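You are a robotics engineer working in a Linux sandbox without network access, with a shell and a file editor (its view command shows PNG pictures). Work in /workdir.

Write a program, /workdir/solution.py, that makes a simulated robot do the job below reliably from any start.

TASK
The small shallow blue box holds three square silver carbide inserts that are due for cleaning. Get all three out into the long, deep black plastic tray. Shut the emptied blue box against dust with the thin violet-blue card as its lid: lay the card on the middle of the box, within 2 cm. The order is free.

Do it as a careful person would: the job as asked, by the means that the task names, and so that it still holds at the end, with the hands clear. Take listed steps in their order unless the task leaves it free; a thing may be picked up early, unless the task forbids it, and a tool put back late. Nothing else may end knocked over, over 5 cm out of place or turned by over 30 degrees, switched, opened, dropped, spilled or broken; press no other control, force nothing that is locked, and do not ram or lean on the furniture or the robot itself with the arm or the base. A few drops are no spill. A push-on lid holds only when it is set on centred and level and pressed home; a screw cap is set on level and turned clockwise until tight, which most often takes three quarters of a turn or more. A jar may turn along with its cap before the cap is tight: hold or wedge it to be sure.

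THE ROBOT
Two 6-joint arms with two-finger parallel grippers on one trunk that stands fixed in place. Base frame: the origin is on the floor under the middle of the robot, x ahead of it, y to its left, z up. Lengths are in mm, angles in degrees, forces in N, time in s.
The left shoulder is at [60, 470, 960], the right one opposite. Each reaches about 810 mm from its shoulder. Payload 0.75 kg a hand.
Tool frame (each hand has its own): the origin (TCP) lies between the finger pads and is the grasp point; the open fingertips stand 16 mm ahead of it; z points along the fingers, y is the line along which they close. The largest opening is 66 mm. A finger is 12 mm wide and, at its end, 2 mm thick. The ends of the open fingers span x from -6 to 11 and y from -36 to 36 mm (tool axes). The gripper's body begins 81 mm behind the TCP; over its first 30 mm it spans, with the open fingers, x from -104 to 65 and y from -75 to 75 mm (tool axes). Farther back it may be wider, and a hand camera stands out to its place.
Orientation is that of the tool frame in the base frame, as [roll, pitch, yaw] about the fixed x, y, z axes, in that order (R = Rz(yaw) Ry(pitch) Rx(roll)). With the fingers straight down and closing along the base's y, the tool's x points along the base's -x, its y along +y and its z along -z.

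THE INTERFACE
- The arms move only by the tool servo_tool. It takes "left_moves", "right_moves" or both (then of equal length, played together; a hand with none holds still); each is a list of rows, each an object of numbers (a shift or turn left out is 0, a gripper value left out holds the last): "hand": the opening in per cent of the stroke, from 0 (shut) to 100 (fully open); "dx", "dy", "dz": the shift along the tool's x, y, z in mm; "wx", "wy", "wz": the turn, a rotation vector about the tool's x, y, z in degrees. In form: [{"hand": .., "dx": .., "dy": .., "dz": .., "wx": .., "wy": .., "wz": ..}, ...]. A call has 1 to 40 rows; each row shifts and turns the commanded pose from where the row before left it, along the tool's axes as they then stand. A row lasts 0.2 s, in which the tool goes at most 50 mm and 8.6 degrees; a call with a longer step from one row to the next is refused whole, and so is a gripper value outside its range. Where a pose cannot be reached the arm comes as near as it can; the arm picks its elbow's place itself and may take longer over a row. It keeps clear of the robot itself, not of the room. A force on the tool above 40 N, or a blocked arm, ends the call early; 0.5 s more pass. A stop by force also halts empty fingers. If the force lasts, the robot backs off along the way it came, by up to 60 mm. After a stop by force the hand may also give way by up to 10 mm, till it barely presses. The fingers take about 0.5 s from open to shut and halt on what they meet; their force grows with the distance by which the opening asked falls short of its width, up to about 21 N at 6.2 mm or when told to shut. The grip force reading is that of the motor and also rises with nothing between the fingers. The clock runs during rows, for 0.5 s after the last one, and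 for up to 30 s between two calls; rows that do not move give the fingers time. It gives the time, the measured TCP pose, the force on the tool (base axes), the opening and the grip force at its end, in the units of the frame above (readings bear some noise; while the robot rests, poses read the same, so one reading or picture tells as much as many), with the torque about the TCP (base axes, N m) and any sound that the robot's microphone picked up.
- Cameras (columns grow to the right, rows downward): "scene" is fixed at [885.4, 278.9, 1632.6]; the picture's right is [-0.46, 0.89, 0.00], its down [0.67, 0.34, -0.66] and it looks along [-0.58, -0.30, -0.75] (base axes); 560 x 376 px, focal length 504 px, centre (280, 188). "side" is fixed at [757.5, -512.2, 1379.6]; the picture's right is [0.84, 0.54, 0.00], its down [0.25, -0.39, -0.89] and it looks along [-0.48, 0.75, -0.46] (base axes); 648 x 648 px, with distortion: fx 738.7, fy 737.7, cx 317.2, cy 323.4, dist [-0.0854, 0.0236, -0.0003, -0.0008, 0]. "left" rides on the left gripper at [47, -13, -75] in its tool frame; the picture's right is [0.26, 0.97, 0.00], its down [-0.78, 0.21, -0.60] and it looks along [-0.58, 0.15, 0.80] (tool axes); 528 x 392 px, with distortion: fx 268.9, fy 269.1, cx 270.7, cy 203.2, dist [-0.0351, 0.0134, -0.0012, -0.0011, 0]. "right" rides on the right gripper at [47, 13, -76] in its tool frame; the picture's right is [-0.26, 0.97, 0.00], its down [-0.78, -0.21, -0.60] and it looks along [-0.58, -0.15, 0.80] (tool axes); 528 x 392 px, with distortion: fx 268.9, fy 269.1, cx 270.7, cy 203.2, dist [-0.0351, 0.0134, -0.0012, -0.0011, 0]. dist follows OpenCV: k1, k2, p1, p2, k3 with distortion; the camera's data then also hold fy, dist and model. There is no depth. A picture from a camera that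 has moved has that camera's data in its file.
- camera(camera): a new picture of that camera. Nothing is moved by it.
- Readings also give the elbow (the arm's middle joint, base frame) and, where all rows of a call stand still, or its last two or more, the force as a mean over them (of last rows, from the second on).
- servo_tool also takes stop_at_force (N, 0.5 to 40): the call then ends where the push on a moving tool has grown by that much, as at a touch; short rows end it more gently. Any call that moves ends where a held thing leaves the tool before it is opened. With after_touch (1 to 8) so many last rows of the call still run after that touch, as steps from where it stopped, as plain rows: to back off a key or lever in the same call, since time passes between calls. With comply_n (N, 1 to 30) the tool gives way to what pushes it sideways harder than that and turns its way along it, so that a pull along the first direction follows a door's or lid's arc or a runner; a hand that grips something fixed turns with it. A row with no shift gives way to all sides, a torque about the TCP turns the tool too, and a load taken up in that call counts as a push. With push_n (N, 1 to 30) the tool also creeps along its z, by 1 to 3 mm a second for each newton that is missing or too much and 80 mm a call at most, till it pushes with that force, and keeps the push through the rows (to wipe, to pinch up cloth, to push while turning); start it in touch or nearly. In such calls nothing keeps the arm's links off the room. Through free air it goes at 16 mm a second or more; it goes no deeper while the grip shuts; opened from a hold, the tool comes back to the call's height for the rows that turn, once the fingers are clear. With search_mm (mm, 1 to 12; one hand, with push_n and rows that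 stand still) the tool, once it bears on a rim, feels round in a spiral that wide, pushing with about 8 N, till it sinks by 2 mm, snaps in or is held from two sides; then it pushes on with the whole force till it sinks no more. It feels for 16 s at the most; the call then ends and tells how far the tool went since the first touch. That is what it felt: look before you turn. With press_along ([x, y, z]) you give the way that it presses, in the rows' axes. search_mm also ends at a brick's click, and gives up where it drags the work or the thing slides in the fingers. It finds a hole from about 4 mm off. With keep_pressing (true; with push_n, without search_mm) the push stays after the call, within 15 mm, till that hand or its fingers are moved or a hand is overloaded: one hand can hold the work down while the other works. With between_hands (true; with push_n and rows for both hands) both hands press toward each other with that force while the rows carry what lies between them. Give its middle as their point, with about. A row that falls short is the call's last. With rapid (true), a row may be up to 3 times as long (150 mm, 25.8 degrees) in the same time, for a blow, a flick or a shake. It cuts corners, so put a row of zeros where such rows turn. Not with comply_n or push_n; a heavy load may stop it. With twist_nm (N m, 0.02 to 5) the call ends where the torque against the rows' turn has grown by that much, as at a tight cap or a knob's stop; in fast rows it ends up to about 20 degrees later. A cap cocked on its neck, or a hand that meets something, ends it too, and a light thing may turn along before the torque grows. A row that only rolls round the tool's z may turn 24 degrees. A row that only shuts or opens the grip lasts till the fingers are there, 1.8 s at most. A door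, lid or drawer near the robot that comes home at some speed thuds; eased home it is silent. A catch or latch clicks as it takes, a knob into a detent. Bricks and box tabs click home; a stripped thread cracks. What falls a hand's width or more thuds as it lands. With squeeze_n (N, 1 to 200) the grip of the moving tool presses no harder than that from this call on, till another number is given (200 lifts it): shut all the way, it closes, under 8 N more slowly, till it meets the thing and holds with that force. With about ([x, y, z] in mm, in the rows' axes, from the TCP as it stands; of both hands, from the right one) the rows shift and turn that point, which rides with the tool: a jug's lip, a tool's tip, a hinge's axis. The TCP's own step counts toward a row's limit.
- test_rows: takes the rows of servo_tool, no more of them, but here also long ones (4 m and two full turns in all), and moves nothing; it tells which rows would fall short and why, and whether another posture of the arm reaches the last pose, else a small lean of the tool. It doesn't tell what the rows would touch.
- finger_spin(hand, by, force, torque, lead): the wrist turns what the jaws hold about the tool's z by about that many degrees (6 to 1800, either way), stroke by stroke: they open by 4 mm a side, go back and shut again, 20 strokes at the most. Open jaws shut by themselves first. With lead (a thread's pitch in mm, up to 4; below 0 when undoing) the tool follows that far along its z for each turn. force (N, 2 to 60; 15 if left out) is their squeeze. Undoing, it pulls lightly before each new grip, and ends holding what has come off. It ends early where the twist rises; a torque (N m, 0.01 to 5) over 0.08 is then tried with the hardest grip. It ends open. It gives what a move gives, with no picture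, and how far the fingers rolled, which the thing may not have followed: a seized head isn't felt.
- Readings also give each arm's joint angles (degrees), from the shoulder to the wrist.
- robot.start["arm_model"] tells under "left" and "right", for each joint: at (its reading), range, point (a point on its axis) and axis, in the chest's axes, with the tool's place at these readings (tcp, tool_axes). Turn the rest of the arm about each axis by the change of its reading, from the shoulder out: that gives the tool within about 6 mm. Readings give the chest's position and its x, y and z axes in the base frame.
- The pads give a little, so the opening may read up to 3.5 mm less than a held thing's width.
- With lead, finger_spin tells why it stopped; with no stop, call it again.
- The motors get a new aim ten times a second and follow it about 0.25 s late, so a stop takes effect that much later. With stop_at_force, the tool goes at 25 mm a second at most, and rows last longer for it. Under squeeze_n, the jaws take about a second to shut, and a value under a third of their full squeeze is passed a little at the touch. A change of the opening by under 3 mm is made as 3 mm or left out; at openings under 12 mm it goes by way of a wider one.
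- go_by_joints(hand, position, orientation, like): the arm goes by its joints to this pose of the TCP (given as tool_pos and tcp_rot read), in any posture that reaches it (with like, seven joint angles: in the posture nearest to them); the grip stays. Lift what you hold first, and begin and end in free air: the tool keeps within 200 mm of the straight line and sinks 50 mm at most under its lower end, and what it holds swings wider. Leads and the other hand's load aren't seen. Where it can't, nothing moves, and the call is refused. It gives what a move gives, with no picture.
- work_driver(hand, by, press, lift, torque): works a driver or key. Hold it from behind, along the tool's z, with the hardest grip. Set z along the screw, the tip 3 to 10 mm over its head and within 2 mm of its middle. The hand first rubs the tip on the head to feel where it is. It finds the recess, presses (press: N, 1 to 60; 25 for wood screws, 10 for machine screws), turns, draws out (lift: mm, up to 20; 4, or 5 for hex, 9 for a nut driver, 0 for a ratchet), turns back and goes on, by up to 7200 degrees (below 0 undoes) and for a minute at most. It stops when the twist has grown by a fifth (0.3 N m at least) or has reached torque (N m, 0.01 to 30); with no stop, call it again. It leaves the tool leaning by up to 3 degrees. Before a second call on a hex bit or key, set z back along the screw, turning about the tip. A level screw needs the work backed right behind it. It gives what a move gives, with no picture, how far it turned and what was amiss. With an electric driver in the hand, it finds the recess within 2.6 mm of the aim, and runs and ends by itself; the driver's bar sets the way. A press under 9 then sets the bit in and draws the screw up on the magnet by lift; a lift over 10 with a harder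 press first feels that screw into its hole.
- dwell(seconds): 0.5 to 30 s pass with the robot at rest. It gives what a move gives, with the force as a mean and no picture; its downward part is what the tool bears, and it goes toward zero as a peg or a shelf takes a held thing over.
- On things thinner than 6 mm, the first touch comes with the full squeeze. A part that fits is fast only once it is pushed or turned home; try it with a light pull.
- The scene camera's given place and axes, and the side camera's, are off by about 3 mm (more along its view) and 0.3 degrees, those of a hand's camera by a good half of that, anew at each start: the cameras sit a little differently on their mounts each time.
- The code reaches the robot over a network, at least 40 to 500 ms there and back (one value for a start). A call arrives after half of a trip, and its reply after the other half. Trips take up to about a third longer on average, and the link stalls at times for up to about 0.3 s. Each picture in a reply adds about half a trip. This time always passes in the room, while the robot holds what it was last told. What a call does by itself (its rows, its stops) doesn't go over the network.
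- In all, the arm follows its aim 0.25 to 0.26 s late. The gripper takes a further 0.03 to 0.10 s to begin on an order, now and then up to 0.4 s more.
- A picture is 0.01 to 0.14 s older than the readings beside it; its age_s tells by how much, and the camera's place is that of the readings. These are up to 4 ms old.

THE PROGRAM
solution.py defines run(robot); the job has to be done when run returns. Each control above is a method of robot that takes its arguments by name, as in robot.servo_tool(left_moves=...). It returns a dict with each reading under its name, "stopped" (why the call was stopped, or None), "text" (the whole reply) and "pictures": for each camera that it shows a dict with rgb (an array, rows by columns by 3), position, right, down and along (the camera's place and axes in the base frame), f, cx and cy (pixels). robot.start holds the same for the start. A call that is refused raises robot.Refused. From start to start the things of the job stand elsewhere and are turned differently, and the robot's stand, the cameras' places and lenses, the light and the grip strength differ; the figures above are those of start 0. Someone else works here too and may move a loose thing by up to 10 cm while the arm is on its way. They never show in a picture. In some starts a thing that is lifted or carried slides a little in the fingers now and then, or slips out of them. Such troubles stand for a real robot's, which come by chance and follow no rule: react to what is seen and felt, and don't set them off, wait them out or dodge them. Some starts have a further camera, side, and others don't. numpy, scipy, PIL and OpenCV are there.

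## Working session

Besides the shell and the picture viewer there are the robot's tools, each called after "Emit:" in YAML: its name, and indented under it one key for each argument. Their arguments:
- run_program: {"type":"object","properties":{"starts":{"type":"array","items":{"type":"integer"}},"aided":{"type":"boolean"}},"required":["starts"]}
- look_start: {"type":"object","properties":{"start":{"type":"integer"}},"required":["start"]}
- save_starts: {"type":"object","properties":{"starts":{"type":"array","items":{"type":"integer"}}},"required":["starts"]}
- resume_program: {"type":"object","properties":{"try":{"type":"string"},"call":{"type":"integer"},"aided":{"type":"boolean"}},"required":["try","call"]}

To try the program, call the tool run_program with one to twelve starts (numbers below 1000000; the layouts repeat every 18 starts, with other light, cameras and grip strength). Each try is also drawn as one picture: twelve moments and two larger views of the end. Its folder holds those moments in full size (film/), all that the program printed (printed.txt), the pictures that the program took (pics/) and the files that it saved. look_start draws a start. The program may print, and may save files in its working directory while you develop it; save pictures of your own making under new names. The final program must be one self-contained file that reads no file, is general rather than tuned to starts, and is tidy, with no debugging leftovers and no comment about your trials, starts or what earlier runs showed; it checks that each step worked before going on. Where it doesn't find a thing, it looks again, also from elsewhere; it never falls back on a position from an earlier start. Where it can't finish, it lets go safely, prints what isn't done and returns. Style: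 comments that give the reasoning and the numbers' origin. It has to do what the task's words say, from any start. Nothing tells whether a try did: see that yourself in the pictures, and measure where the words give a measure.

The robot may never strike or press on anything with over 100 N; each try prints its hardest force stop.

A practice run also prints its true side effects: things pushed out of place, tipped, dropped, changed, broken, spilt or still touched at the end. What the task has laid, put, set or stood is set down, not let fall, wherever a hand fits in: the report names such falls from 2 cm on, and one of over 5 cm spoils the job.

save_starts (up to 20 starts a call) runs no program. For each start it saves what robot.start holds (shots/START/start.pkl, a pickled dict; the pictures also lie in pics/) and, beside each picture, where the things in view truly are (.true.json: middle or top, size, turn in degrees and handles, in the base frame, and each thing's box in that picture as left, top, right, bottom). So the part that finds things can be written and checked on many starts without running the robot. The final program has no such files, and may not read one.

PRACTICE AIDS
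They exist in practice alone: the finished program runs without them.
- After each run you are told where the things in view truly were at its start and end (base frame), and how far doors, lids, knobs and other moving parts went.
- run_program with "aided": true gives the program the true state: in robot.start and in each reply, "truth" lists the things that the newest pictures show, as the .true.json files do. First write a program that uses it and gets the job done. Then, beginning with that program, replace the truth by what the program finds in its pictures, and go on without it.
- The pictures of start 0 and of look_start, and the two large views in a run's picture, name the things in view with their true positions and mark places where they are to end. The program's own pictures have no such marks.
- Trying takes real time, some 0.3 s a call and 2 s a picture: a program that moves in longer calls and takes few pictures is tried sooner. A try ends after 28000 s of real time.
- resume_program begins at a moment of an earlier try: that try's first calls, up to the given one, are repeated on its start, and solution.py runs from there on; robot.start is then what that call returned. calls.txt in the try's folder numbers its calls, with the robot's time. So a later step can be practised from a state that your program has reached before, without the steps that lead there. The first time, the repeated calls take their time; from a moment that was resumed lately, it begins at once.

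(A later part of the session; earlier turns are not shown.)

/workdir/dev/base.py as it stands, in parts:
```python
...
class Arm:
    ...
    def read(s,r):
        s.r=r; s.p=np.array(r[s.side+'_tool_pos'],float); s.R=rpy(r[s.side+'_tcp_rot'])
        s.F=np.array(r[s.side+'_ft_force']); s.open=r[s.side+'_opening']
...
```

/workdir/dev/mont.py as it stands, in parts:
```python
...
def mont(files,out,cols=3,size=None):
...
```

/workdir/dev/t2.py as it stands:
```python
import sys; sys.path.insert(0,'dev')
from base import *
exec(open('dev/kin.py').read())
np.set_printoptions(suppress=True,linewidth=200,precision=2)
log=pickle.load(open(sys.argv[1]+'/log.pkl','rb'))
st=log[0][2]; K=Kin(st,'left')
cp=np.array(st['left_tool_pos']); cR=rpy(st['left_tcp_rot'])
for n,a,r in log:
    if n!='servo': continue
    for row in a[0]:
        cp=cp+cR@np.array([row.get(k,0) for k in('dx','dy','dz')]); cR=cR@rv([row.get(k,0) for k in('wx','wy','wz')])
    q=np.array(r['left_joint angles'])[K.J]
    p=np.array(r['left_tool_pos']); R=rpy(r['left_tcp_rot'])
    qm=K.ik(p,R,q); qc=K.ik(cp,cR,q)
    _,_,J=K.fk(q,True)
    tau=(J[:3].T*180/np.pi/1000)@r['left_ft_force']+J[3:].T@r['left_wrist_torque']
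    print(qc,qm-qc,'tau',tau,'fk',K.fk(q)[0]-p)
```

```bash
cd /workdir; sed -i "s/print(qc,qm-qc,'tau',tau,'fk',K.fk(q)\[0\]-p)/print(qc[1],qm-qc,'tau',np.round(tau,1))/" dev/t2.py; head -13 runs/004_start1/printed.txt | cut -c1-150; python3 dev/t2.py runs/004_start1 | sed -n '3,62p'
```

```text
t 1.8 cmd [ 340.  100. 1050.] err [-0.3  3.6  1.8] rot [ 0.2  0.3 -0.1] F [-10.1  14.6  -7. ] op 66.0 0.1 q [52.6, 21.2, 0.0, 62.5, 0.1, 96.7, 52.5] N
t 5.7 cmd [ 340.   30. 1000.] err [0.5 4.2 2. ] rot [ 0.2  0.1 -0.1] F [-10.2  16.2  -3.6] op 66.0 0.1 q [56.1, 30.8, 0.0, 56.5, 2.8, 88.7, 146.1] Non
t 7.2 cmd [340.  30. 975.] err [1.  2.9 1.9] rot [-0.   0.   0.1] F [ 4.8 -6.2  4.8] op 66.0 0.0 q [56.2, 30.9, 0.0, 61.3, 2.9, 83.6, 146.0] None []
t 8.6 cmd [340.  30. 975.] err [0.9 2.9 1.6] rot [-0.   0.1  0.1] F [ 1.1 -0.8  2.2] op 66.0 0.1 q [56.2, 30.9, 0.0, 61.3, 2.9, 83.6, 146.0] None []
t 10.1 cmd [340.  30. 975.] err [0.7 2.9 0.9] rot [-0.   0.1  0.1] F [-0.6  1.   2.2] op 66.0 0.1 q [56.2, 30.9, 0.0, 61.3, 2.9, 83.6, 146.0] None []
t 11.5 cmd [340.  30. 975.] err [0.7 3.  0.7] rot [-0.   0.1  0.1] F [-1.2  1.5  2.1] op 66.0 0.1 q [56.2, 30.9, 0.0, 61.3, 2.9, 83.6, 146.0] None []
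t 13.0 cmd [340.  30. 975.] err [0.7 3.  0.5] rot [-0.   0.1  0.1] F [-0.7  0.8  0.9] op 66.0 0.2 q [56.2, 30.9, 0.0, 61.4, 2.9, 83.6, 146.0] None []
t 15.6 cmd [340.  30. 975.] err [0.8 3.1 0.2] rot [0.1 0.1 0.1] F [-0.6  0.9  1.5] op 66.0 0.1 q [56.2, 31.0, 0.0, 61.4, 2.9, 83.6, 146.0] None []
t 18.3 cmd [340.  30. 975.] err [ 0.8  3.  -0.1] rot [0.1 0.1 0.1] F [-1.7  1.7  0.5] op 66.0 0.0 q [56.2, 31.0, 0.0, 61.4, 2.9, 83.5, 146.0] None []
t 20.9 cmd [340.  30. 975.] err [ 0.8  3.  -0.3] rot [0.1 0.1 0.1] F [-1.4  1.3  2.1] op 66.0 0.1 q [56.2, 31.0, 0.0, 61.4, 2.9, 83.5, 146.0] None []
t 22.8 cmd [340.  30. 975.] err [ 0.9  3.1 -0.2] rot [0.2 0.  0.1] F [-3.7  5.6 -1.5] op 25.8 0.2 q [56.2, 31.0, 0.0, 61.4, 2.7, 83.5, 146.0] None []
t 24.4 cmd [340.  30. 975.] err [ 1.4  3.  -1.5] rot [0.1 0.  0.1] F [ 5.9 -8.   5.1] op 40.1 0.0 q [56.2, 31.0, 0.0, 61.6, 2.8, 83.2, 146.0] None []
t 26.1 cmd [340.  30. 975.] err [ 1.2  3.  -1.7] rot [ 0.2 -0.1  0.1] F [-0.8  1.6  0.2] op 25.8 0.2 q [56.3, 31.0, 0.0, 61.7, 2.6, 83.2, 146.1] None 
31.325766093565882 [-0.27 -0.48  0.44  0.01  0.04 -0.17] tau [-0.3 -2.  -2.8 -0.1 -1.2 -0. ]
31.325766093565882 [-0.3  -0.44  0.44  0.1   0.07 -0.21] tau [-0.3 -0.8 -0.7 -0.2 -0.   0.1]
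31.325766093565882 [-0.28 -0.46  0.61  0.1  -0.08 -0.2 ] tau [-0.  -0.9 -0.2 -0.1  0.5  0. ]
31.325766093565882 [-0.28 -0.48  0.67  0.1  -0.13 -0.2 ] tau [ 0.1 -0.9 -0.  -0.   0.6  0. ]
31.325764788502987 [-0.28 -0.48  0.71  0.1  -0.17 -0.21] tau [ 0.1 -0.3  0.1 -0.1  0.4  0. ]
31.325767439902776 [-0.23 -0.37  0.65 -0.1  -0.11 -0.13] tau [ 0.1  0.5  1.7  0.1  1.2 -0. ]
31.325756795541984 [-0.3  -0.34  0.85 -0.04 -0.42 -0.22] tau [-0.3 -2.1 -3.3 -0.1 -1.7 -0. ]
31.32575607481025 [-0.22 -0.34  0.89 -0.18 -0.43 -0.13] tau [-0.1 -0.4  0.   0.   0.1 -0. ]
31.075736350301696 [-0.08 -0.11  0.8  -0.04 -0.21  0.14] tau [ 0.3  2.2  4.8  0.1  3.1 -0. ]
30.825759719431172 [0.01 0.1  0.22 0.11 0.18 0.28] tau [0.1 2.4 4.9 0.1 3.1 0. ]
30.575742477305155 [0.09 0.41 0.31 0.01 0.23 0.09] tau [0.3 0.6 0.2 0.2 0.2 0. ]
30.325707758587807 [0.07 0.69 0.41 0.17 0.23 0.18] tau [0.8 2.4 3.4 0.3 2.  0. ]
30.075654039870486 [ 0.12  0.82  0.51  0.11 -0.03  0.28] tau [0.1 3.7 4.  0.1 1.6 0. ]
29.82561059211252 [0.09 1.18 0.22 0.05 0.25 0.4 ] tau [0.7 2.9 3.  0.3 1.1 0. ]
29.57559634235928 [ 0.    1.33 -0.09  0.07  0.05 -0.01] tau [ 0.4 -1.4 -5.   0.2 -3.6  0. ]
29.325497685453872 [ 0.08  1.53  0.15 -0.03  0.17  0.21] tau [0.1 2.4 1.5 0.1 0.2 0. ]
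29.075424191485933 [ 0.08  1.84  0.01 -0.02  0.27  0.25] tau [ 0.2  0.8 -2.7  0.2 -2.7  0. ]
28.82530901019347 [0.1  2.   0.12 0.   0.38 0.41] tau [ 0.4  3.3  1.8  0.3 -0.   0. ]
28.575427080778496 [-0.05  1.59  0.26  0.13 -0.16  0.07] tau [-0.2 -1.4 -6.3  0.1 -4.9  0. ]
28.325303045979613 [ 0.08  1.73  0.49  0.14 -0.13  0.34] tau [ 0.3  0.8 -2.8  0.2 -2.7  0. ]
28.575494739655067 [-0.03  1.46  0.26 -0.06 -0.29  0.13] tau [-0.1 -0.  -3.3 -0.  -3.2  0. ]
28.825571379460193 [-0.14  1.22  0.12 -0.1  -0.44 -0.1 ] tau [-0.2 -0.7 -4.2 -0.2 -3.5 -0. ]
29.075668007447042 [-0.19  0.95 -0.08 -0.25 -0.2  -0.18] tau [-0.3 -0.6 -2.4 -0.2 -2.  -0.1]
29.32572135022567 [-0.22  0.69 -0.25 -0.13 -0.04 -0.27] tau [-0.3  0.7  1.3 -0.2  0.7 -0. ]
29.57572176186044 [-0.31  0.43  0.2  -0.01 -0.3  -0.55] tau [ 0.1 -2.  -3.7 -0.  -2.1 -0. ]
29.82574934112377 [-0.14  0.27 -0.14 -0.21 -0.14  0.1 ] tau [-0.7 -1.2 -1.3 -0.2 -0.7 -0. ]
30.07575467320041 [-0.16 -0.07 -0.15 -0.18 -0.27  0.05] tau [-0.2 -0.6  0.2 -0.2  0.3 -0.1]
30.32574662005889 [-0.14 -0.25  0.24 -0.05 -0.41 -0.12] tau [-0.2 -0.3  0.9 -0.2  0.9 -0. ]
30.575748272096614 [-0.06 -0.33  0.2  -0.15 -0.24 -0.08] tau [-0.3  0.3  2.3 -0.1  1.8 -0. ]
30.825750013446914 [-0.15 -0.29  0.11 -0.06 -0.04 -0.24] tau [ 0.2  1.9  5.3  0.   3.6 -0. ]
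31.075731446838912 [-0.19 -0.52  0.    0.04 -0.27 -0.42] tau [ 0.2 -2.8 -2.2  0.  -0.5 -0. ]
31.32572863189521 [-0.19 -0.56 -0.1  -0.06 -0.35  0.05] tau [-0.2 -2.1 -1.1 -0.2 -0.2 -0.1]
31.57571777000578 [-0.25 -0.57 -0.22 -0.09 -0.39 -0.14] tau [-0.8 -2.6 -1.7 -0.4 -0.4 -0.1]
31.82573571832471 [-0.09 -0.48 -0.22 -0.25 -0.14 -0.12] tau [-0.4 -2.4 -2.   0.  -0.6  0. ]
32.07573870085517 [-0.16 -0.52 -0.17 -0.25 -0.2  -0.33] tau [-0.3 -2.7 -2.2 -0.2 -0.7 -0. ]
32.325722023051924 [-0.15 -0.68  0.08 -0.34 -0.28  0.15] tau [-0.2 -2.7 -2.  -0.1 -0.4 -0. ]
32.57572907118633 [-0.11 -0.57 -0.   -0.31 -0.22  0.05] tau [ 0.4 -0.6  1.1  0.   1.1 -0.1]
32.82574075671062 [-0.12 -0.35 -0.19 -0.29  0.05  0.02] tau [-0.   0.5  3.3 -0.2  2.4 -0.1]
33.07573251611085 [-0.18 -0.57  0.28 -0.17 -0.06 -0.08] tau [-0.5  1.6  4.8 -0.3  3.2 -0. ]
33.32571898106089 [-0.24 -0.82  0.43 -0.16 -0.37 -0.28] tau [-0.4 -2.3 -2.  -0.2 -0.3 -0.1]
33.07574287784235 [-0.14 -0.42  0.47 -0.07  0.02 -0.06] tau [ 0.4  1.3  3.8  0.   2.9 -0.1]
32.8257398787588 [-0.03 -0.28  0.85  0.04 -0.27  0.14] tau [ 0.   1.4  3.4 -0.   2.5 -0. ]
32.57575376607554 [ 0.07  0.09  0.2   0.11  0.13 -0.02] tau [-0.   0.2  1.3  0.   1.2  0. ]
32.32574309439078 [ 0.14  0.31  0.23 -0.12 -0.1   0.18] tau [-0.5 -0.5 -0.4 -0.1  0.2  0. ]
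32.07573545912436 [ 0.2   0.59 -0.05 -0.12  0.3   0.38] tau [0.1 1.6 2.9 0.  1.7 0. ]
31.82569460669641 [0.13 0.75 0.29 0.08 0.1  0.4 ] tau [0.6 0.8 0.5 0.4 0.1 0.1]
31.575638982582085 [ 0.21  1.02  0.42 -0.12  0.12  0.03] tau [0.2 2.4 2.5 0.1 1.2 0. ]
31.325594727197295 [ 0.05  1.32  0.36  0.12  0.31 -0.02] tau [0.2 3.  2.6 0.1 0.9 0. ]
31.075538193878117 [0.14 1.53 0.27 0.01 0.4  0.21] tau [0.8 3.3 2.3 0.3 0.7 0. ]
30.825449871562192 [ 0.15  1.72  0.29 -0.01  0.46  0.25] tau [ 0.7  2.6  0.5  0.4 -0.7  0.1]
30.575383190904272 [ 0.01  1.89  0.18 -0.04  0.53  0.25] tau [-0.3  4.   2.1 -0.   0.   0. ]
30.325396743413794 [ 0.08  1.88  0.24 -0.    0.29  0.46] tau [ 0.1  1.7 -1.3  0.1 -1.8  0. ]
30.075345121545244 [ 0.07  1.68  0.54  0.13 -0.18 -0.01] tau [ 0.6  1.6 -2.4  0.4 -2.8  0. ]
29.82527875127428 [ 0.15  1.91  0.46 -0.    0.09  0.22] tau [ 0.   4.1  2.   0.1 -0.4  0.1]
29.575338024898954 [0.18 1.89 0.11 0.04 0.14 0.32] tau [ 0.1  0.8 -3.3  0.2 -3.2  0. ]
29.32531241568435 [0.16 1.87 0.31 0.02 0.08 0.35] tau [ 0.7  3.7  2.   0.3 -0.1  0. ]
29.07538212445465 [ 0.17  1.98 -0.25  0.01  0.39  0.04] tau [ 0.5 -0.4 -4.9  0.3 -4.1  0. ]
28.825328304072986 [ 0.16  2.04 -0.05  0.05  0.53  0.06] tau [ 0.8  1.8 -1.2  0.4 -1.9  0. ]
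28.575392411006476 [0.14 1.78 0.15 0.08 0.13 0.24] tau [ 0.  -0.  -3.6  0.1 -3.1  0.1]
28.325314213707607 [ 0.2   2.04 -0.11  0.08  0.38  0.45] tau [ 0.5  4.1  2.3  0.3 -0.2  0.1]
```

```bash
cd /workdir; mkdir -p src; cat > src/a_head.py <<'E'
"""Move three carbide inserts from the blue box into the black tray, then shut the box with the card.

Units are mm, degrees, N and s; places are in the base frame unless a comment says otherwise.
"""
import cv2
import numpy as np
from scipy.spatial.transform import Rotation

UP = np.array([0.0, 0.0, 1.0])


# ---------------------------------------------------------------- geometry

def turn(vector):
    """Rotation matrix of a rotation vector in degrees."""
    return cv2.Rodrigues(np.radians(np.array(vector, float)))[0]


def turn_of(matrix):
    """Rotation vector, in degrees, of a rotation matrix."""
    return Rotation.from_matrix(matrix).as_rotvec(degrees=True)


def heading(yaw):
    """Level unit vector at this angle from the base's x."""
    return np.array([np.cos(np.radians(yaw)), np.sin(np.radians(yaw)), 0.0])


def wrap(angle, period):
    """The angle brought into +-period/2."""
    return (angle + period / 2) % period - period / 2


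def rounded_outline(length, width, radius, z):
    """Points round a rectangle with rounded corners, its length along x."""
    points = []
    for start, sx, sy in ((0, 1, 1), (90, -1, 1), (180, -1, -1), (270, 1, -1)):
        corner = np.array([sx * (length / 2 - radius), sy * (width / 2 - radius), z])
        points += [corner + radius * heading(start + a) for a in (0, 30, 60, 90)]
    return np.array(points)
E
cat > src/b_vision.py <<'E'


# ---------------------------------------------------------------- the things

class Kind:
    """Outer measures of a thing, and the convex hull that gives its outline in a picture."""

    def __init__(self, name, length, width, height, corner):
        self.name, self.length, self.width, self.height, self.corner = name, length, width, height, corner
        self.hull = np.vstack([rounded_outline(length, width, corner, z) for z in (0.0, height)])


# Catalogue measures of the things, with corner radii read off close-up pictures.
BOX = Kind("box", 85.0, 60.0, 16.0, 4.0)
TRAY = Kind("tray", 250.0, 108.0, 69.0, 16.0)
CARD = Kind("card", 96.0, 54.0, 4.0, 0.5)
INSERT = Kind("insert", 15.0, 15.0, 2.4, 0.1)
BOX_FLOOR = 4.0
BENCH_Z = 880.0


class Thing:
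    """A thing standing level: the middle of its underside and the heading of its length."""

    def __init__(self, kind, foot, yaw, score=0.0):
        self.kind, self.foot, self.yaw, self.score = kind, np.array(foot, float), float(yaw), score

    def to_base(self, points):
        return np.asarray(points, float) @ turn(UP * self.yaw).T + self.foot

    def to_own(self, points):
        return (np.asarray(points, float) - self.foot) @ turn(UP * self.yaw)

    def outside(self, points):
        """Level distance from the thing's outline; below 0 within it."""
        k = self.kind
        beyond = np.abs(self.to_own(points)[..., :2]) - [k.length / 2 - k.corner, k.width / 2 - k.corner]
        return np.linalg.norm(np.maximum(beyond, 0), axis=-1) + np.minimum(beyond.max(-1), 0) - k.corner

    def __repr__(self):
        return "%s at (%.1f, %.1f, %.1f), turned %.1f" % (self.kind.name, *self.foot, self.yaw)


# ---------------------------------------------------------------- seeing

class View:
    """A picture with its camera. `hidden` marks the pixels that the robot itself covers."""

    def __init__(self, picture):
        self.rgb = np.ascontiguousarray(picture["rgb"], np.uint8)
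        self.position = np.array(picture["position"], float)
        axes = np.column_stack([picture["right"], picture["down"], picture["along"]])
        self.axes = Rotation.from_matrix(axes).as_matrix()
        self.focal = np.array([picture["f"], picture.get("fy", picture["f"])], float)
        self.centre = np.array([picture["cx"], picture["cy"]], float)
        self.dist = np.array(picture.get("dist", np.zeros(5)), float)
        self.smooth = cv2.GaussianBlur(self.rgb.astype(np.float32), (0, 0), 0.7)
        self.hidden = np.zeros(self.rgb.shape[:2], np.uint8)

    def project(self, points):
        local = (np.asarray(points, float) - self.position) @ self.axes
        depth = np.maximum(local[..., 2], 1.0)
        x, y = local[..., 0] / depth, local[..., 1] / depth
        # The lens polynomial holds only within the picture, whose corners lie at r^2 = 1.7 at most.
        r2 = np.minimum(x * x + y * y, 2.0)
        k1, k2, p1, p2, k3 = self.dist
        gain = 1 + r2 * (k1 + r2 * (k2 + r2 * k3))
        xy = np.clip(x * y, -1, 1)
        u = x * gain + 2 * p1 * xy + p2 * (r2 + 2 * np.minimum(x * x, r2))
        v = y * gain + 2 * p2 * xy + p1 * (r2 + 2 * np.minimum(y * y, r2))
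        return np.stack([u, v], -1) * self.focal + self.centre

    def hide(self, points, margin):
        """Mark the convex hull of these points, grown by a margin in pixels, as covered."""
        hull = cv2.convexHull(np.clip(self.project(points), -9000, 9000).astype(np.int32))
        cv2.fillConvexPoly(self.hidden, hull, 1)
        cv2.polylines(self.hidden, [hull], True, 1, 2 * margin + 1)

    def evidence(self, kind):
        """For each pixel: +1 has the thing's colour, -1 has not, 0 may be something in front of it."""
        hue, saturation, value = cv2.split(cv2.cvtColor(self.smooth, cv2.COLOR_RGB2HSV))
        # Under the room's lights the box has a hue of 212 to 217 degrees and the card of 236 to 261;
        # the tray and the robot stay under 110 of 255 in brightness, the bench over 200.
        blue = (hue > 195) & (hue < 226) & (saturation > 0.27) & (value > 35)
        violet = (hue > 228) & (hue < 285) & (saturation > 0.13) & (value > 70)
        dark = (value < 125) & ~blue & ~violet
        if kind is TRAY:
            votes = np.where(dark & (saturation < 0.42), 1.0, -1.0)
        else:
            votes = np.where(blue if kind is BOX else violet, 1.0, np.where(dark, 0.0, -1.0))
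        return (votes * (self.hidden == 0)).astype(np.float32)

    def contrast(self, kind):
        """A grey picture in which the thing is bright against whatever may lie round it."""
        red, green, blue = cv2.split(self.smooth)
        if kind is TRAY:
            return -red
        return red if kind is INSERT else blue - red


def sample(image, pixels):
    """Values of an image at an array (rows, columns, 2) of pixel places; 0 outside it."""
    return cv2.remap(image, pixels.astype(np.float32), None, cv2.INTER_LINEAR)


def level_grid(middle, reach, step, z):
    """Points of a level square grid round a middle; x grows with the column and y with the row."""
    ticks = np.arange(-reach, reach + step / 2, step)
    x, y = np.meshgrid(middle[0] + ticks, middle[1] + ticks)
    return np.stack([x, y, np.full_like(x, z)], -1)


def stencil(kind, yaw, step, band):
    """Weights that compare the mean over a thing's footprint with the mean over a band round it."""
    reach = np.ceil((np.hypot(kind.length, kind.width) / 2 + band) / step) * step
    distance = Thing(kind, np.zeros(3), yaw).outside(level_grid((0, 0), reach, step, 0.0))
    inner = np.clip(0.5 - distance / step, 0, 1)
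    ring = np.clip(0.5 + (band - distance) / step, 0, 1) - inner
    return (inner / inner.sum() - ring / ring.sum()).astype(np.float32) / 2


def locate(views, kind, middle, reach, z):
    """Where a thing standing at height z fits the pictures best; its score is 1 for a perfect fit.

    A spot lies under the thing only if both its foot and its top fall within the thing's outline,
    so the lesser vote of the two levels gives the footprint without any smear from perspective.
    """
    step = kind.width / 30
    grid = level_grid(middle, reach + kind.length / 2, step, z)
    votes = []
    for view in views:
        evidence = view.evidence(kind)
        votes.append(np.minimum(*(sample(evidence, view.project(grid + UP * h)) for h in (0, kind.height))))
    votes = np.clip(np.sum(votes, 0), -1, 1)

    def best_at(yaw):
        scores = cv2.filter2D(votes, -1, stencil(kind, yaw, step, 5 * step), borderType=cv2.BORDER_CONSTANT)
        _, score, _, (column, row) = cv2.minMaxLoc(scores)
        return Thing(kind, grid[row, column], yaw, score)

    rough = max(map(best_at, range(0, 180, 10)), key=lambda thing: thing.score)
    return max(map(best_at, rough.yaw + np.arange(-6, 7, 1.5)), key=lambda thing: thing.score)


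def find_edges(image, pixels, normals, reach):
    """From each pixel, the steepest fall of the image along its normal: its place and its height."""
    offsets = np.arange(-reach, reach + 0.01, 0.25)
    line = pixels[:, None] + normals[:, None] * offsets[None, :, None]
    fall = sample(image, line - normals[:, None]) - sample(image, line + normals[:, None])
    peak = fall.max(1)
    # The centroid of the peak's upper part places the edge to about a tenth of a pixel.
    weight = np.maximum(fall - 0.6 * peak[:, None], 0) * (np.abs(offsets - offsets[fall.argmax(1), None]) < 2)
    shift = (weight * offsets).sum(1) / np.maximum(weight.sum(1), 1e-6)
    return pixels + normals * shift[:, None], peak


def fit_edges(project, start, spread, guess, edges, normals):
    """Parameters that bring projected points onto their edges, held to `start` within `spread`."""
    x = guess.copy()
    misfit = lambda values: ((project(values) - edges) * normals).sum(1)
    for _ in range(5):
        error = misfit(x)
        slope = np.column_stack([(misfit(x + d) - error) / 0.01 for d in 0.01 * np.eye(len(x))])
        # Cauchy weights drop false edges. Neighbouring points share their errors, so each is
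        # trusted to a pixel only.
        weight = 1 / (1 + (error / max(0.4, 1.5 * np.median(np.abs(error)))) ** 2)
        normal = slope.T @ (slope * weight[:, None]) + np.diag(spread ** -2.0)
        x -= np.linalg.solve(normal, slope.T @ (weight * error) + (x - start) / spread ** 2)
    return x, np.abs(misfit(x))


def outline_points(view, corners):
    """Points about 3 px apart along the outline of a convex body, with outward normals in the picture."""
    pixels = view.project(corners)
    ring = cv2.convexHull(pixels.astype(np.float32), returnPoints=False).ravel()
    points, normals = [], []
    for a, b in zip(ring, np.roll(ring, -1)):
        along = pixels[b] - pixels[a]
        length = np.linalg.norm(along)
        count = min(int(length / 3), 150) if length > 8 else 0
        for share in np.linspace(0, 1, count + 2)[1:-1]:
            points.append(corners[a] + share * (corners[b] - corners[a]))
            normals.append([along[1] / length, -along[0] / length])
    return np.reshape(points, (-1, 3)), np.reshape(normals, (-1, 2))


def refine(view, thing, pivot, height_spread, tilt_spread, reaches=(10, 6, 3, 2)):
    """Fit a thing's outline to its edges in one picture.

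    The thing stands level, so any tilt that the fit needs is an error in the hand's read
    orientation. Returns the thing, whose score is the share of its outline that was found, and
    the turn about the pivot that puts the view right.
    """
    image = view.contrast(thing.kind)
    free = (view.hidden == 0).astype(np.float32)
    start = np.r_[thing.foot, thing.yaw, 0, 0]
    spread = np.array([50, 50, height_spread, 30, tilt_spread, tilt_spread], float)

    def as_seen(x, own):
        return (Thing(thing.kind, x[:3], x[3]).to_base(own) - pivot) @ turn([x[4], x[5], 0]) + pivot

    x, share = start.copy(), 0.0
    for reach in reaches:
        points, normals = outline_points(view, as_seen(x, thing.kind.hull))
        if len(points) < 12:
            return Thing(thing.kind, thing.foot, thing.yaw), np.eye(3)
        own = Thing(thing.kind, x[:3], x[3]).to_own((points - pivot) @ turn([x[4], x[5], 0]).T + pivot)
        edges, height = find_edges(image, view.project(points), normals, reach)
        clear = sample(free, edges[:, None] + normals[:, None] * [[-3], [3]]).min(1) > 0.99
        use = clear & (height > 12)
        if use.sum() < 12:
            return Thing(thing.kind, thing.foot, thing.yaw), np.eye(3)
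        x, error = fit_edges(lambda v: view.project(as_seen(v, own[use])), start, spread, x, edges[use], normals[use])
        share = (error < 1.0).sum() / len(points)
    return Thing(thing.kind, x[:3], x[3], share), turn([x[4], x[5], 0])
E
cat > dev/tv1.py <<'E'
import pickle,json,time,sys,glob
exec(open('src/a_head.py').read()+open('src/b_vision.py').read())
np.set_printoptions(suppress=True,linewidth=200,precision=1)
N={'insert tray':BOX,'diamond hone card':CARD,'green wet grinder trough':TRAY}
for s in sorted(int(p.split('/')[1]) for p in glob.glob('shots/*')):
    d=pickle.load(open(f'shots/{s}/start.pkl','rb')); T={t['name']:t for t in json.load(open(f'shots/{s}/pics/000_scene.true.json'))['things']}
    t0=time.time(); out=[]
    for cams in (['scene'],['scene','side']):
        vs=[View(d['pictures'][c]) for c in cams if c in d['pictures']]
        for n,k in N.items():
            th=locate(vs,k,(450,0),380,880)
            out.append('%s %4.0f %4.0f %3.0f s%.2f'%(k.name[0],*(th.foot-T[n]['centre'])[:2],wrap(th.yaw-T[n]['yaw']-(90 if k is TRAY else 0),180),th.score))
    print('%3d'%s,' | '.join(out),'%.1fs'%(time.time()-t0))
E
python3 dev/tv1.py
```

```text
  0 b   -0   -0  -2 s0.49 | c   -2   -3   0 s0.90 | t   -3    1   0 s0.93 | b   -0   -0  -2 s0.49 | c   -2   -3  -2 s0.90 | t    1   -2   0 s0.85 1.4s
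  1 b    4    2  -2 s0.54 | c    3    0   0 s0.91 | t    3    1   0 s0.93 | b   -0    2  -2 s0.65 | c    1    0   0 s0.87 | t   -0    1   0 s0.87 1.5s
  2 b    6    4  -2 s0.49 | c    5    4   0 s0.88 | t    3    4   0 s0.65 | b    2    2  -2 s0.59 | c    2    2  -2 s0.81 | t   -4    4  -2 s0.64 1.4s
  3 b  140 -320  68 s0.34 | c    3    2   0 s0.86 | t   -1    1  -0 s0.84 | b    2    6   2 s0.60 | c    3    3  -2 s0.85 | t   -1    5  -0 s0.79 1.4s
  4 b   -2    4  -3 s0.44 | c   -2    0   0 s0.85 | t   -6   -1   0 s0.89 | b   -0    2  -2 s0.56 | c   -1    0   0 s0.89 | t   -2   -1   0 s0.80 1.4s
  5 b    4   -6   2 s0.53 | c    4   -8   0 s0.53 | t    2   -8   0 s0.74 | b   -0   -2   2 s0.55 | c    1   -3  -2 s0.74 | t   -1    3   0 s0.80 1.4s
  6 b   -0    4  -2 s0.61 | c   -2    0   0 s0.86 | t   -3    8  -2 s0.65 | b    2    4  -2 s0.65 | c   -2    0  -2 s0.84 | t    0    5  -2 s0.67 1.4s
  7 b    2    4  -2 s0.38 | c    2    7   0 s0.87 | t   -0    4  -2 s0.79 | b    4    4  -2 s0.61 | c    2    5   0 s0.85 | t   -0   -3  -2 s0.77 1.4s
  8 b   -0   -0   2 s0.51 | c    0    2  -2 s0.89 | t    1   -2   0 s0.93 | b   -0   -0   2 s0.53 | c   -2    2   0 s0.89 | t   -3   -2  -2 s0.89 1.4s
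  9 b    2    4  -2 s0.67 | c    4    5   0 s0.89 | t   11    5   2 s0.56 | b    2    4   2 s0.66 | c    2    3   2 s0.90 | t    0    5   0 s0.71 1.4s
 10 b    2   -0  -2 s0.25 | c    2    1   0 s0.58 | t    0    1  -2 s0.87 | b    4   -0   2 s0.59 | c    4   -0   0 s0.89 | t    0    1  -2 s0.80 1.5s
 11 b    6   -0   2 s0.58 | c    5   -1   0 s0.77 | t    4   -3   2 s0.85 | b   -0   -0   3 s0.56 | c   -5    1   0 s0.74 | t   -3    1   2 s0.82 1.4s
 12 b    2    2  -2 s0.65 | c   -0   -1   0 s0.91 | t    0    1   0 s0.87 | b    2    2  -2 s0.61 | c   -0    1   0 s0.90 | t   -3    4   0 s0.78 1.4s
 13 b    4    6  -2 s0.62 | c    5    7   0 s0.86 | t    4    6  -1 s0.86 | b    2    4  -2 s0.64 | c    1    3   0 s0.87 | t    4    3  -1 s0.83 1.4s
 14 b    4   -2  -2 s0.39 | c    2   -1   0 s0.82 | t   -1   -1  -2 s0.79 | b    6   -0  -2 s0.56 | c    3   -1   0 s0.87 | t    2    2  -1 s0.74 1.4s
 15 b   -2    2  -2 s0.49 | c    1    4   4 s0.29 | t    0    1  -2 s0.85 | b   -2   -0  -2 s0.54 | c   -4   -1  -2 s0.91 | t   -3    1  -2 s0.79 1.5s
 16 b    2   -4  -2 s0.49 | c    2   -4   0 s0.87 | t   -3   -6  -2 s0.65 | b    2    2   2 s0.54 | c    2   -2   0 s0.85 | t    1    1  -2 s0.60 1.5s
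 17 b    2   -4   2 s0.57 | c    0   -3  -2 s0.69 | t    2   -6  -0 s0.90 | b    4    2  -3 s0.50 | c    4    4   2 s0.82 | t    2   -2  -0 s0.83 1.5s
```

```bash
cd /workdir; python3 - <<'E'
s=open('src/b_vision.py').read()
old=s[s.index('        if kind is TRAY:\n            votes = np.where(dark'):s.index('        return (votes * (self.hidden == 0))')]
new='''        if kind is TRAY:
            votes = np.where(dark & (saturation < 0.42), 1.0, -1.0)
        else:
            # Filling each patch's hull counts the inserts as part of the box. Weak votes against
            # keep a dark thing on the bright bench from passing for a hidden box or card.
            votes = np.where(dark, 0.0, -0.3)
            patches = cv2.morphologyEx((blue if kind is BOX else violet).astype(np.uint8), cv2.MORPH_OPEN, np.ones((3, 3)))
            for contour in cv2.findContours(patches, cv2.RETR_EXTERNAL, cv2.CHAIN_APPROX_SIMPLE)[0]:
                cv2.fillConvexPoly(votes, cv2.convexHull(contour), 1.0)
'''
s=s.replace(old,new).replace('+1 has the thing\'s colour, -1 has not,','1 has the thing\'s colour, below 0 has not,')
open('src/b_vision.py','w').write(s)
E
cat > src/c_finger.py <<'E'


# ---------------------------------------------------------------- the gripper

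# Three edges of a fingertip that the hand camera sees against the work, triangulated from its
# pictures at several openings. Tool frame, with y counted outward from half the opening.
TIP_EDGES = np.array([[[7.8, 0.0, 16.0], [-2.0, 0.0, 16.0]],
                      [[-2.0, 0.0, 16.0], [-12.8, 3.0, -14.0]],
                      [[13.8, 15.2, -14.0], [7.8, 2.05, 16.0]]])
# The finger's corners at its tip, its knee and its root, in the same frame.
FINGER = np.array([[[7.8, 0, 16], [-2, 0, 16], [-2, 2, 16], [7.8, 2, 16]],
                   [[17, 4, -28], [-18, 4, -28], [-18, 21, -28], [17, 21, -28]],
                   [[27, 4, -52], [-27, 4, -52], [-27, 25, -52], [27, 25, -52]]], float)


def on_finger(points, opening, side):
    """Tool-frame places of finger points, for the finger on the tool's +y (side 1) or -y (side -1)."""
    return (points + [0, opening / 2, 0]) * [1, side, 1]


def tip_edge_points(opening):
    """Points along the tip edges of both fingers, each with a second one a little farther along."""
    shares = np.linspace(0.12, 0.88, 10)[:, None]
    points, ahead = [], []
    for side in (-1, 1):
        for a, b in on_finger(TIP_EDGES, opening, side):
            points.append(a + shares * (b - a))
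            ahead.append(points[-1] + 0.01 * side * (b - a))
    return np.vstack(points), np.vstack(ahead)


def calibrate(view, opening):
    """Shift and turn a view, given in the tool frame, till the fingertips lie on their edges.

    Returns the least share of points that fit, among the six edges.
    """
    image = -view.smooth.max(2)
    points, ahead = tip_edge_points(opening)
    along = view.project(ahead) - view.project(points)
    normals = along[:, ::-1] * [-1, 1] / np.linalg.norm(along, axis=1, keepdims=True)
    # The mount is known to about 2 mm, which is 6 px: first find the best shift within 15 px.
    shifts = level_grid((0, 0), 15, 1, 0).reshape(-1, 1, 3)[..., :2]
    pixels = view.project(points) + shifts
    fall = sample(image, pixels - 2 * normals) - sample(image, pixels + 2 * normals)
    shift = shifts[np.clip(fall, -50, 50).sum(1).argmax()]
    moved = lambda x, p: (p - view.position - x[:3]) @ turn(x[3:]) + view.position
    x = np.zeros(6)
    for reach in (6, 3, 2):
        edges, height = find_edges(image, view.project(moved(x, points)) + shift, normals, reach)
        use, shift = height > 15, 0
        if use.sum() < 20:
            return 0.0
        x, error = fit_edges(lambda v: view.project(moved(v, points[use])), np.zeros(6),
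                             np.array([4, 4, 4, 0.2, 0.2, 0.2]), x, edges[use], normals[use])
    view.position, view.axes = view.position + x[:3], turn(x[3:]) @ view.axes
    use[use] = error < 0.7
    return use.reshape(6, -1).mean(1).min()
E
cat > dev/tv2.py <<'E'
import pickle,json,time,sys,glob
exec(open('src/a_head.py').read()+open('src/b_vision.py').read()+open('src/c_finger.py').read())
sys.path.insert(0,'dev'); from mont import mont
np.set_printoptions(suppress=True,linewidth=200,precision=2)
rpy=lambda v:Rotation.from_euler('xyz',v,degrees=True).as_matrix()
def pics(run):
    for n,a,r in pickle.load(open(run+'/log.pkl','rb')):
        if n in('servo','start'): last=r
        if n=='camera' and a in('left','right'): yield a,last,r['pictures'][a]
def draw(im,v,P,col,S=2):
    for u in v.project(P): cv2.circle(im,tuple(np.int32((u+.5)*S*16-8)),10,col,-1,cv2.LINE_AA,4)
ims=[]
for run in ('runs/002_start1','runs/003_start0'):
  for side,r,p in pics(run):
    R=rpy(r[side+'_tcp_rot']); t=np.array(r[side+'_tool_pos']); op=r[side+'_opening']
    v=View(p); v.position=R.T@(v.position-t); v.axes=R.T@v.axes; o=v.position.copy()
    q=calibrate(v,op); print(side,op,'q',q,v.position,v.position-o,turn_of(v.axes))
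    if 'start0' in run: 
        if op>40 or op<5 or side=='right':continue
    for sd in(-1,1):
        F=on_finger(FINGER,op,sd); v.hide(F[:2].reshape(-1,3),2); v.hide(F[1:].reshape(-1,3),2)
    im=v.rgb[...,::-1].copy(); im[v.hidden>0]=im[v.hidden>0]//2+np.uint8([0,60,0]); im=cv2.resize(im,None,fx=2,fy=2)
    draw(im,v,tip_edge_points(op)[0],(0,0,255))
    if 'start1' in run:
        v.position=np.array([47.0,-10.6,-75.5]) if q<.5 else v.position
        v.position=t+R@v.position; v.axes=R@v.axes
        t0=time.time(); b=locate([v],BOX,(340,30),110,880); b2,E=refine(v,b,t,15,5)
        print('    ',b,b.score,'|',b2,round(b2.score,2),turn_of(E),'tcp',t,'%.2f'%(time.time()-t0))
        v.position=t+E@(v.position-t); v.axes=E@v.axes
        draw(im,v,outline_points(v,b2.to_base(BOX.hull))[0],(0,0,255))
    ims.append(im)
mont(ims[1:10],'pics/a.png',3,(392,528))
cv2.imwrite('pics/b.png',ims[6][:560,300:860])
E
python3 dev/tv2.py
```

```text
left 66.0 q 0.0 [ 44.5  -10.89 -74.1 ] [-1.56  1.37  0.74] [-31.22 -23.98  72.44]
     box at (315.5, 11.5, 880.0), turned 88.5 0.5509371757507324 | box at (326.7, 23.0, 877.1), turned 88.4 0.8 [ 2.31 -2.65  0.  ] tcp [ 286.4  209.  1136.3] 0.07
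left 66.0 q 0.2 [ 44.56 -10.74 -74.2 ] [-3.14 -0.04  0.55] [-31.16 -24.03  72.55]
     box at (329.5, 21.5, 880.0), turned 87.0 0.49021074175834656 | box at (336.9, 33.5, 884.2), turned 88.9 0.71 [ 2.26 -3.07  0.  ] tcp [ 338.5   43.4 1052.1] 0.07
left 66.0 q 0.0 [ 44.48 -11.   -74.26] [-2.89  0.72 -0.04] [-31.25 -23.89  72.52]
     box at (335.5, 23.5, 880.0), turned 87.0 0.48427319526672363 | box at (339.9, 34.5, 884.7), turned 89.6 0.68 [ 2.56 -3.34  0.  ] tcp [341.8  31.1 987.5] 0.07
left 25.8 q 0.7 [ 44.29 -10.86 -73.83] [-3.29  0.58  1.14] [-31.16 -23.9   72.54]
     box at (337.5, 23.5, 880.0), turned 88.5 0.4566192924976349 | box at (340.3, 31.2, 883.2), turned 90.2 0.52 [ 2.71 -3.34  0.  ] tcp [341.1  29.4 946.3] 0.07
left 0.0 q 0.0 [ 46.23 -12.59 -77.72] [-0.96 -1.33 -2.02] [-30.87 -24.04  72.35]
     box at (333.5, 23.5, 880.0), turned 88.5 0.4883841574192047 | box at (337.4, 33.6, 883.3), turned 89.7 0.62 [ 2.46 -2.59  0.  ] tcp [339.5  29.8 978.1] 0.07
left 66.0 q 0.3 [ 44.51 -10.75 -74.31] [-2.27  2.72  0.4 ] [-31.12 -23.99  72.5 ]
     box at (333.5, 27.5, 880.0), turned 88.5 0.5933548212051392 | box at (338.9, 30.5, 885.3), turned 89.6 1.0 [ 2.37 -3.09  0.  ] tcp [341.1  28.5 984.5] 0.08
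left 25.8 q 0.8 [ 44.4  -10.7  -74.07] [-2.06  2.64  0.35] [-31.08 -24.    72.51]
     box at (337.5, 31.5, 880.0), turned 88.5 0.4381016492843628 | box at (340.2, 32.5, 883.6), turned 90.3 0.62 [ 2.31 -3.16  0.  ] tcp [340.9  29.5 943. ] 0.08
left 66.1 q 1.0 [ 45.35 -10.01 -75.44] [-0.71  1.95  0.06] [-31.19 -23.98  72.48]
left 45.8 q 1.0 [ 45.2  -10.01 -74.94] [-0.85  2.16  0.54] [-31.22 -24.    72.44]
left 30.1 q 1.0 [ 45.55 -10.06 -75.85] [-0.59  2.06 -0.38] [-31.18 -24.    72.46]
left 19.9 q 1.0 [ 45.36 -10.09 -75.28] [-0.85  2.17  0.34] [-31.24 -23.99  72.45]
left 10.1 q 1.0 [ 45.94 -10.09 -76.63] [-0.23  2.17 -1.19] [-31.18 -24.03  72.49]
left 0.0 q 0.0 [ 46.1  -10.55 -75.78] [-0.09  1.65 -0.28] [-31.11 -24.08  72.43]
right 66.1 q 0.0 [ 47.51  14.07 -76.76] [ 1.07  2.34 -1.45] [-25.66 -33.35 100.8 ]
right 45.8 q 0.2 [ 47.35  13.97 -76.25] [ 0.71  2.35 -1.12] [-25.69 -33.35 100.75]
right 30.1 q 0.6 [ 47.63  14.17 -77.11] [ 1.02  2.3  -1.85] [-25.63 -33.35 100.82]
right 19.9 q 0.8 [ 47.38  13.98 -76.38] [ 0.8   1.91 -1.16] [-25.67 -33.34 100.8 ]
right 10.1 q 1.0 [ 48.15  14.32 -78.21] [ 1.54  2.48 -2.69] [-25.62 -33.37 100.76]
right 0.0 q 0.0 [ 49.64  16.24 -81.25] [ 3.1   4.63 -5.91] [-25.93 -32.94 101.02]
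```

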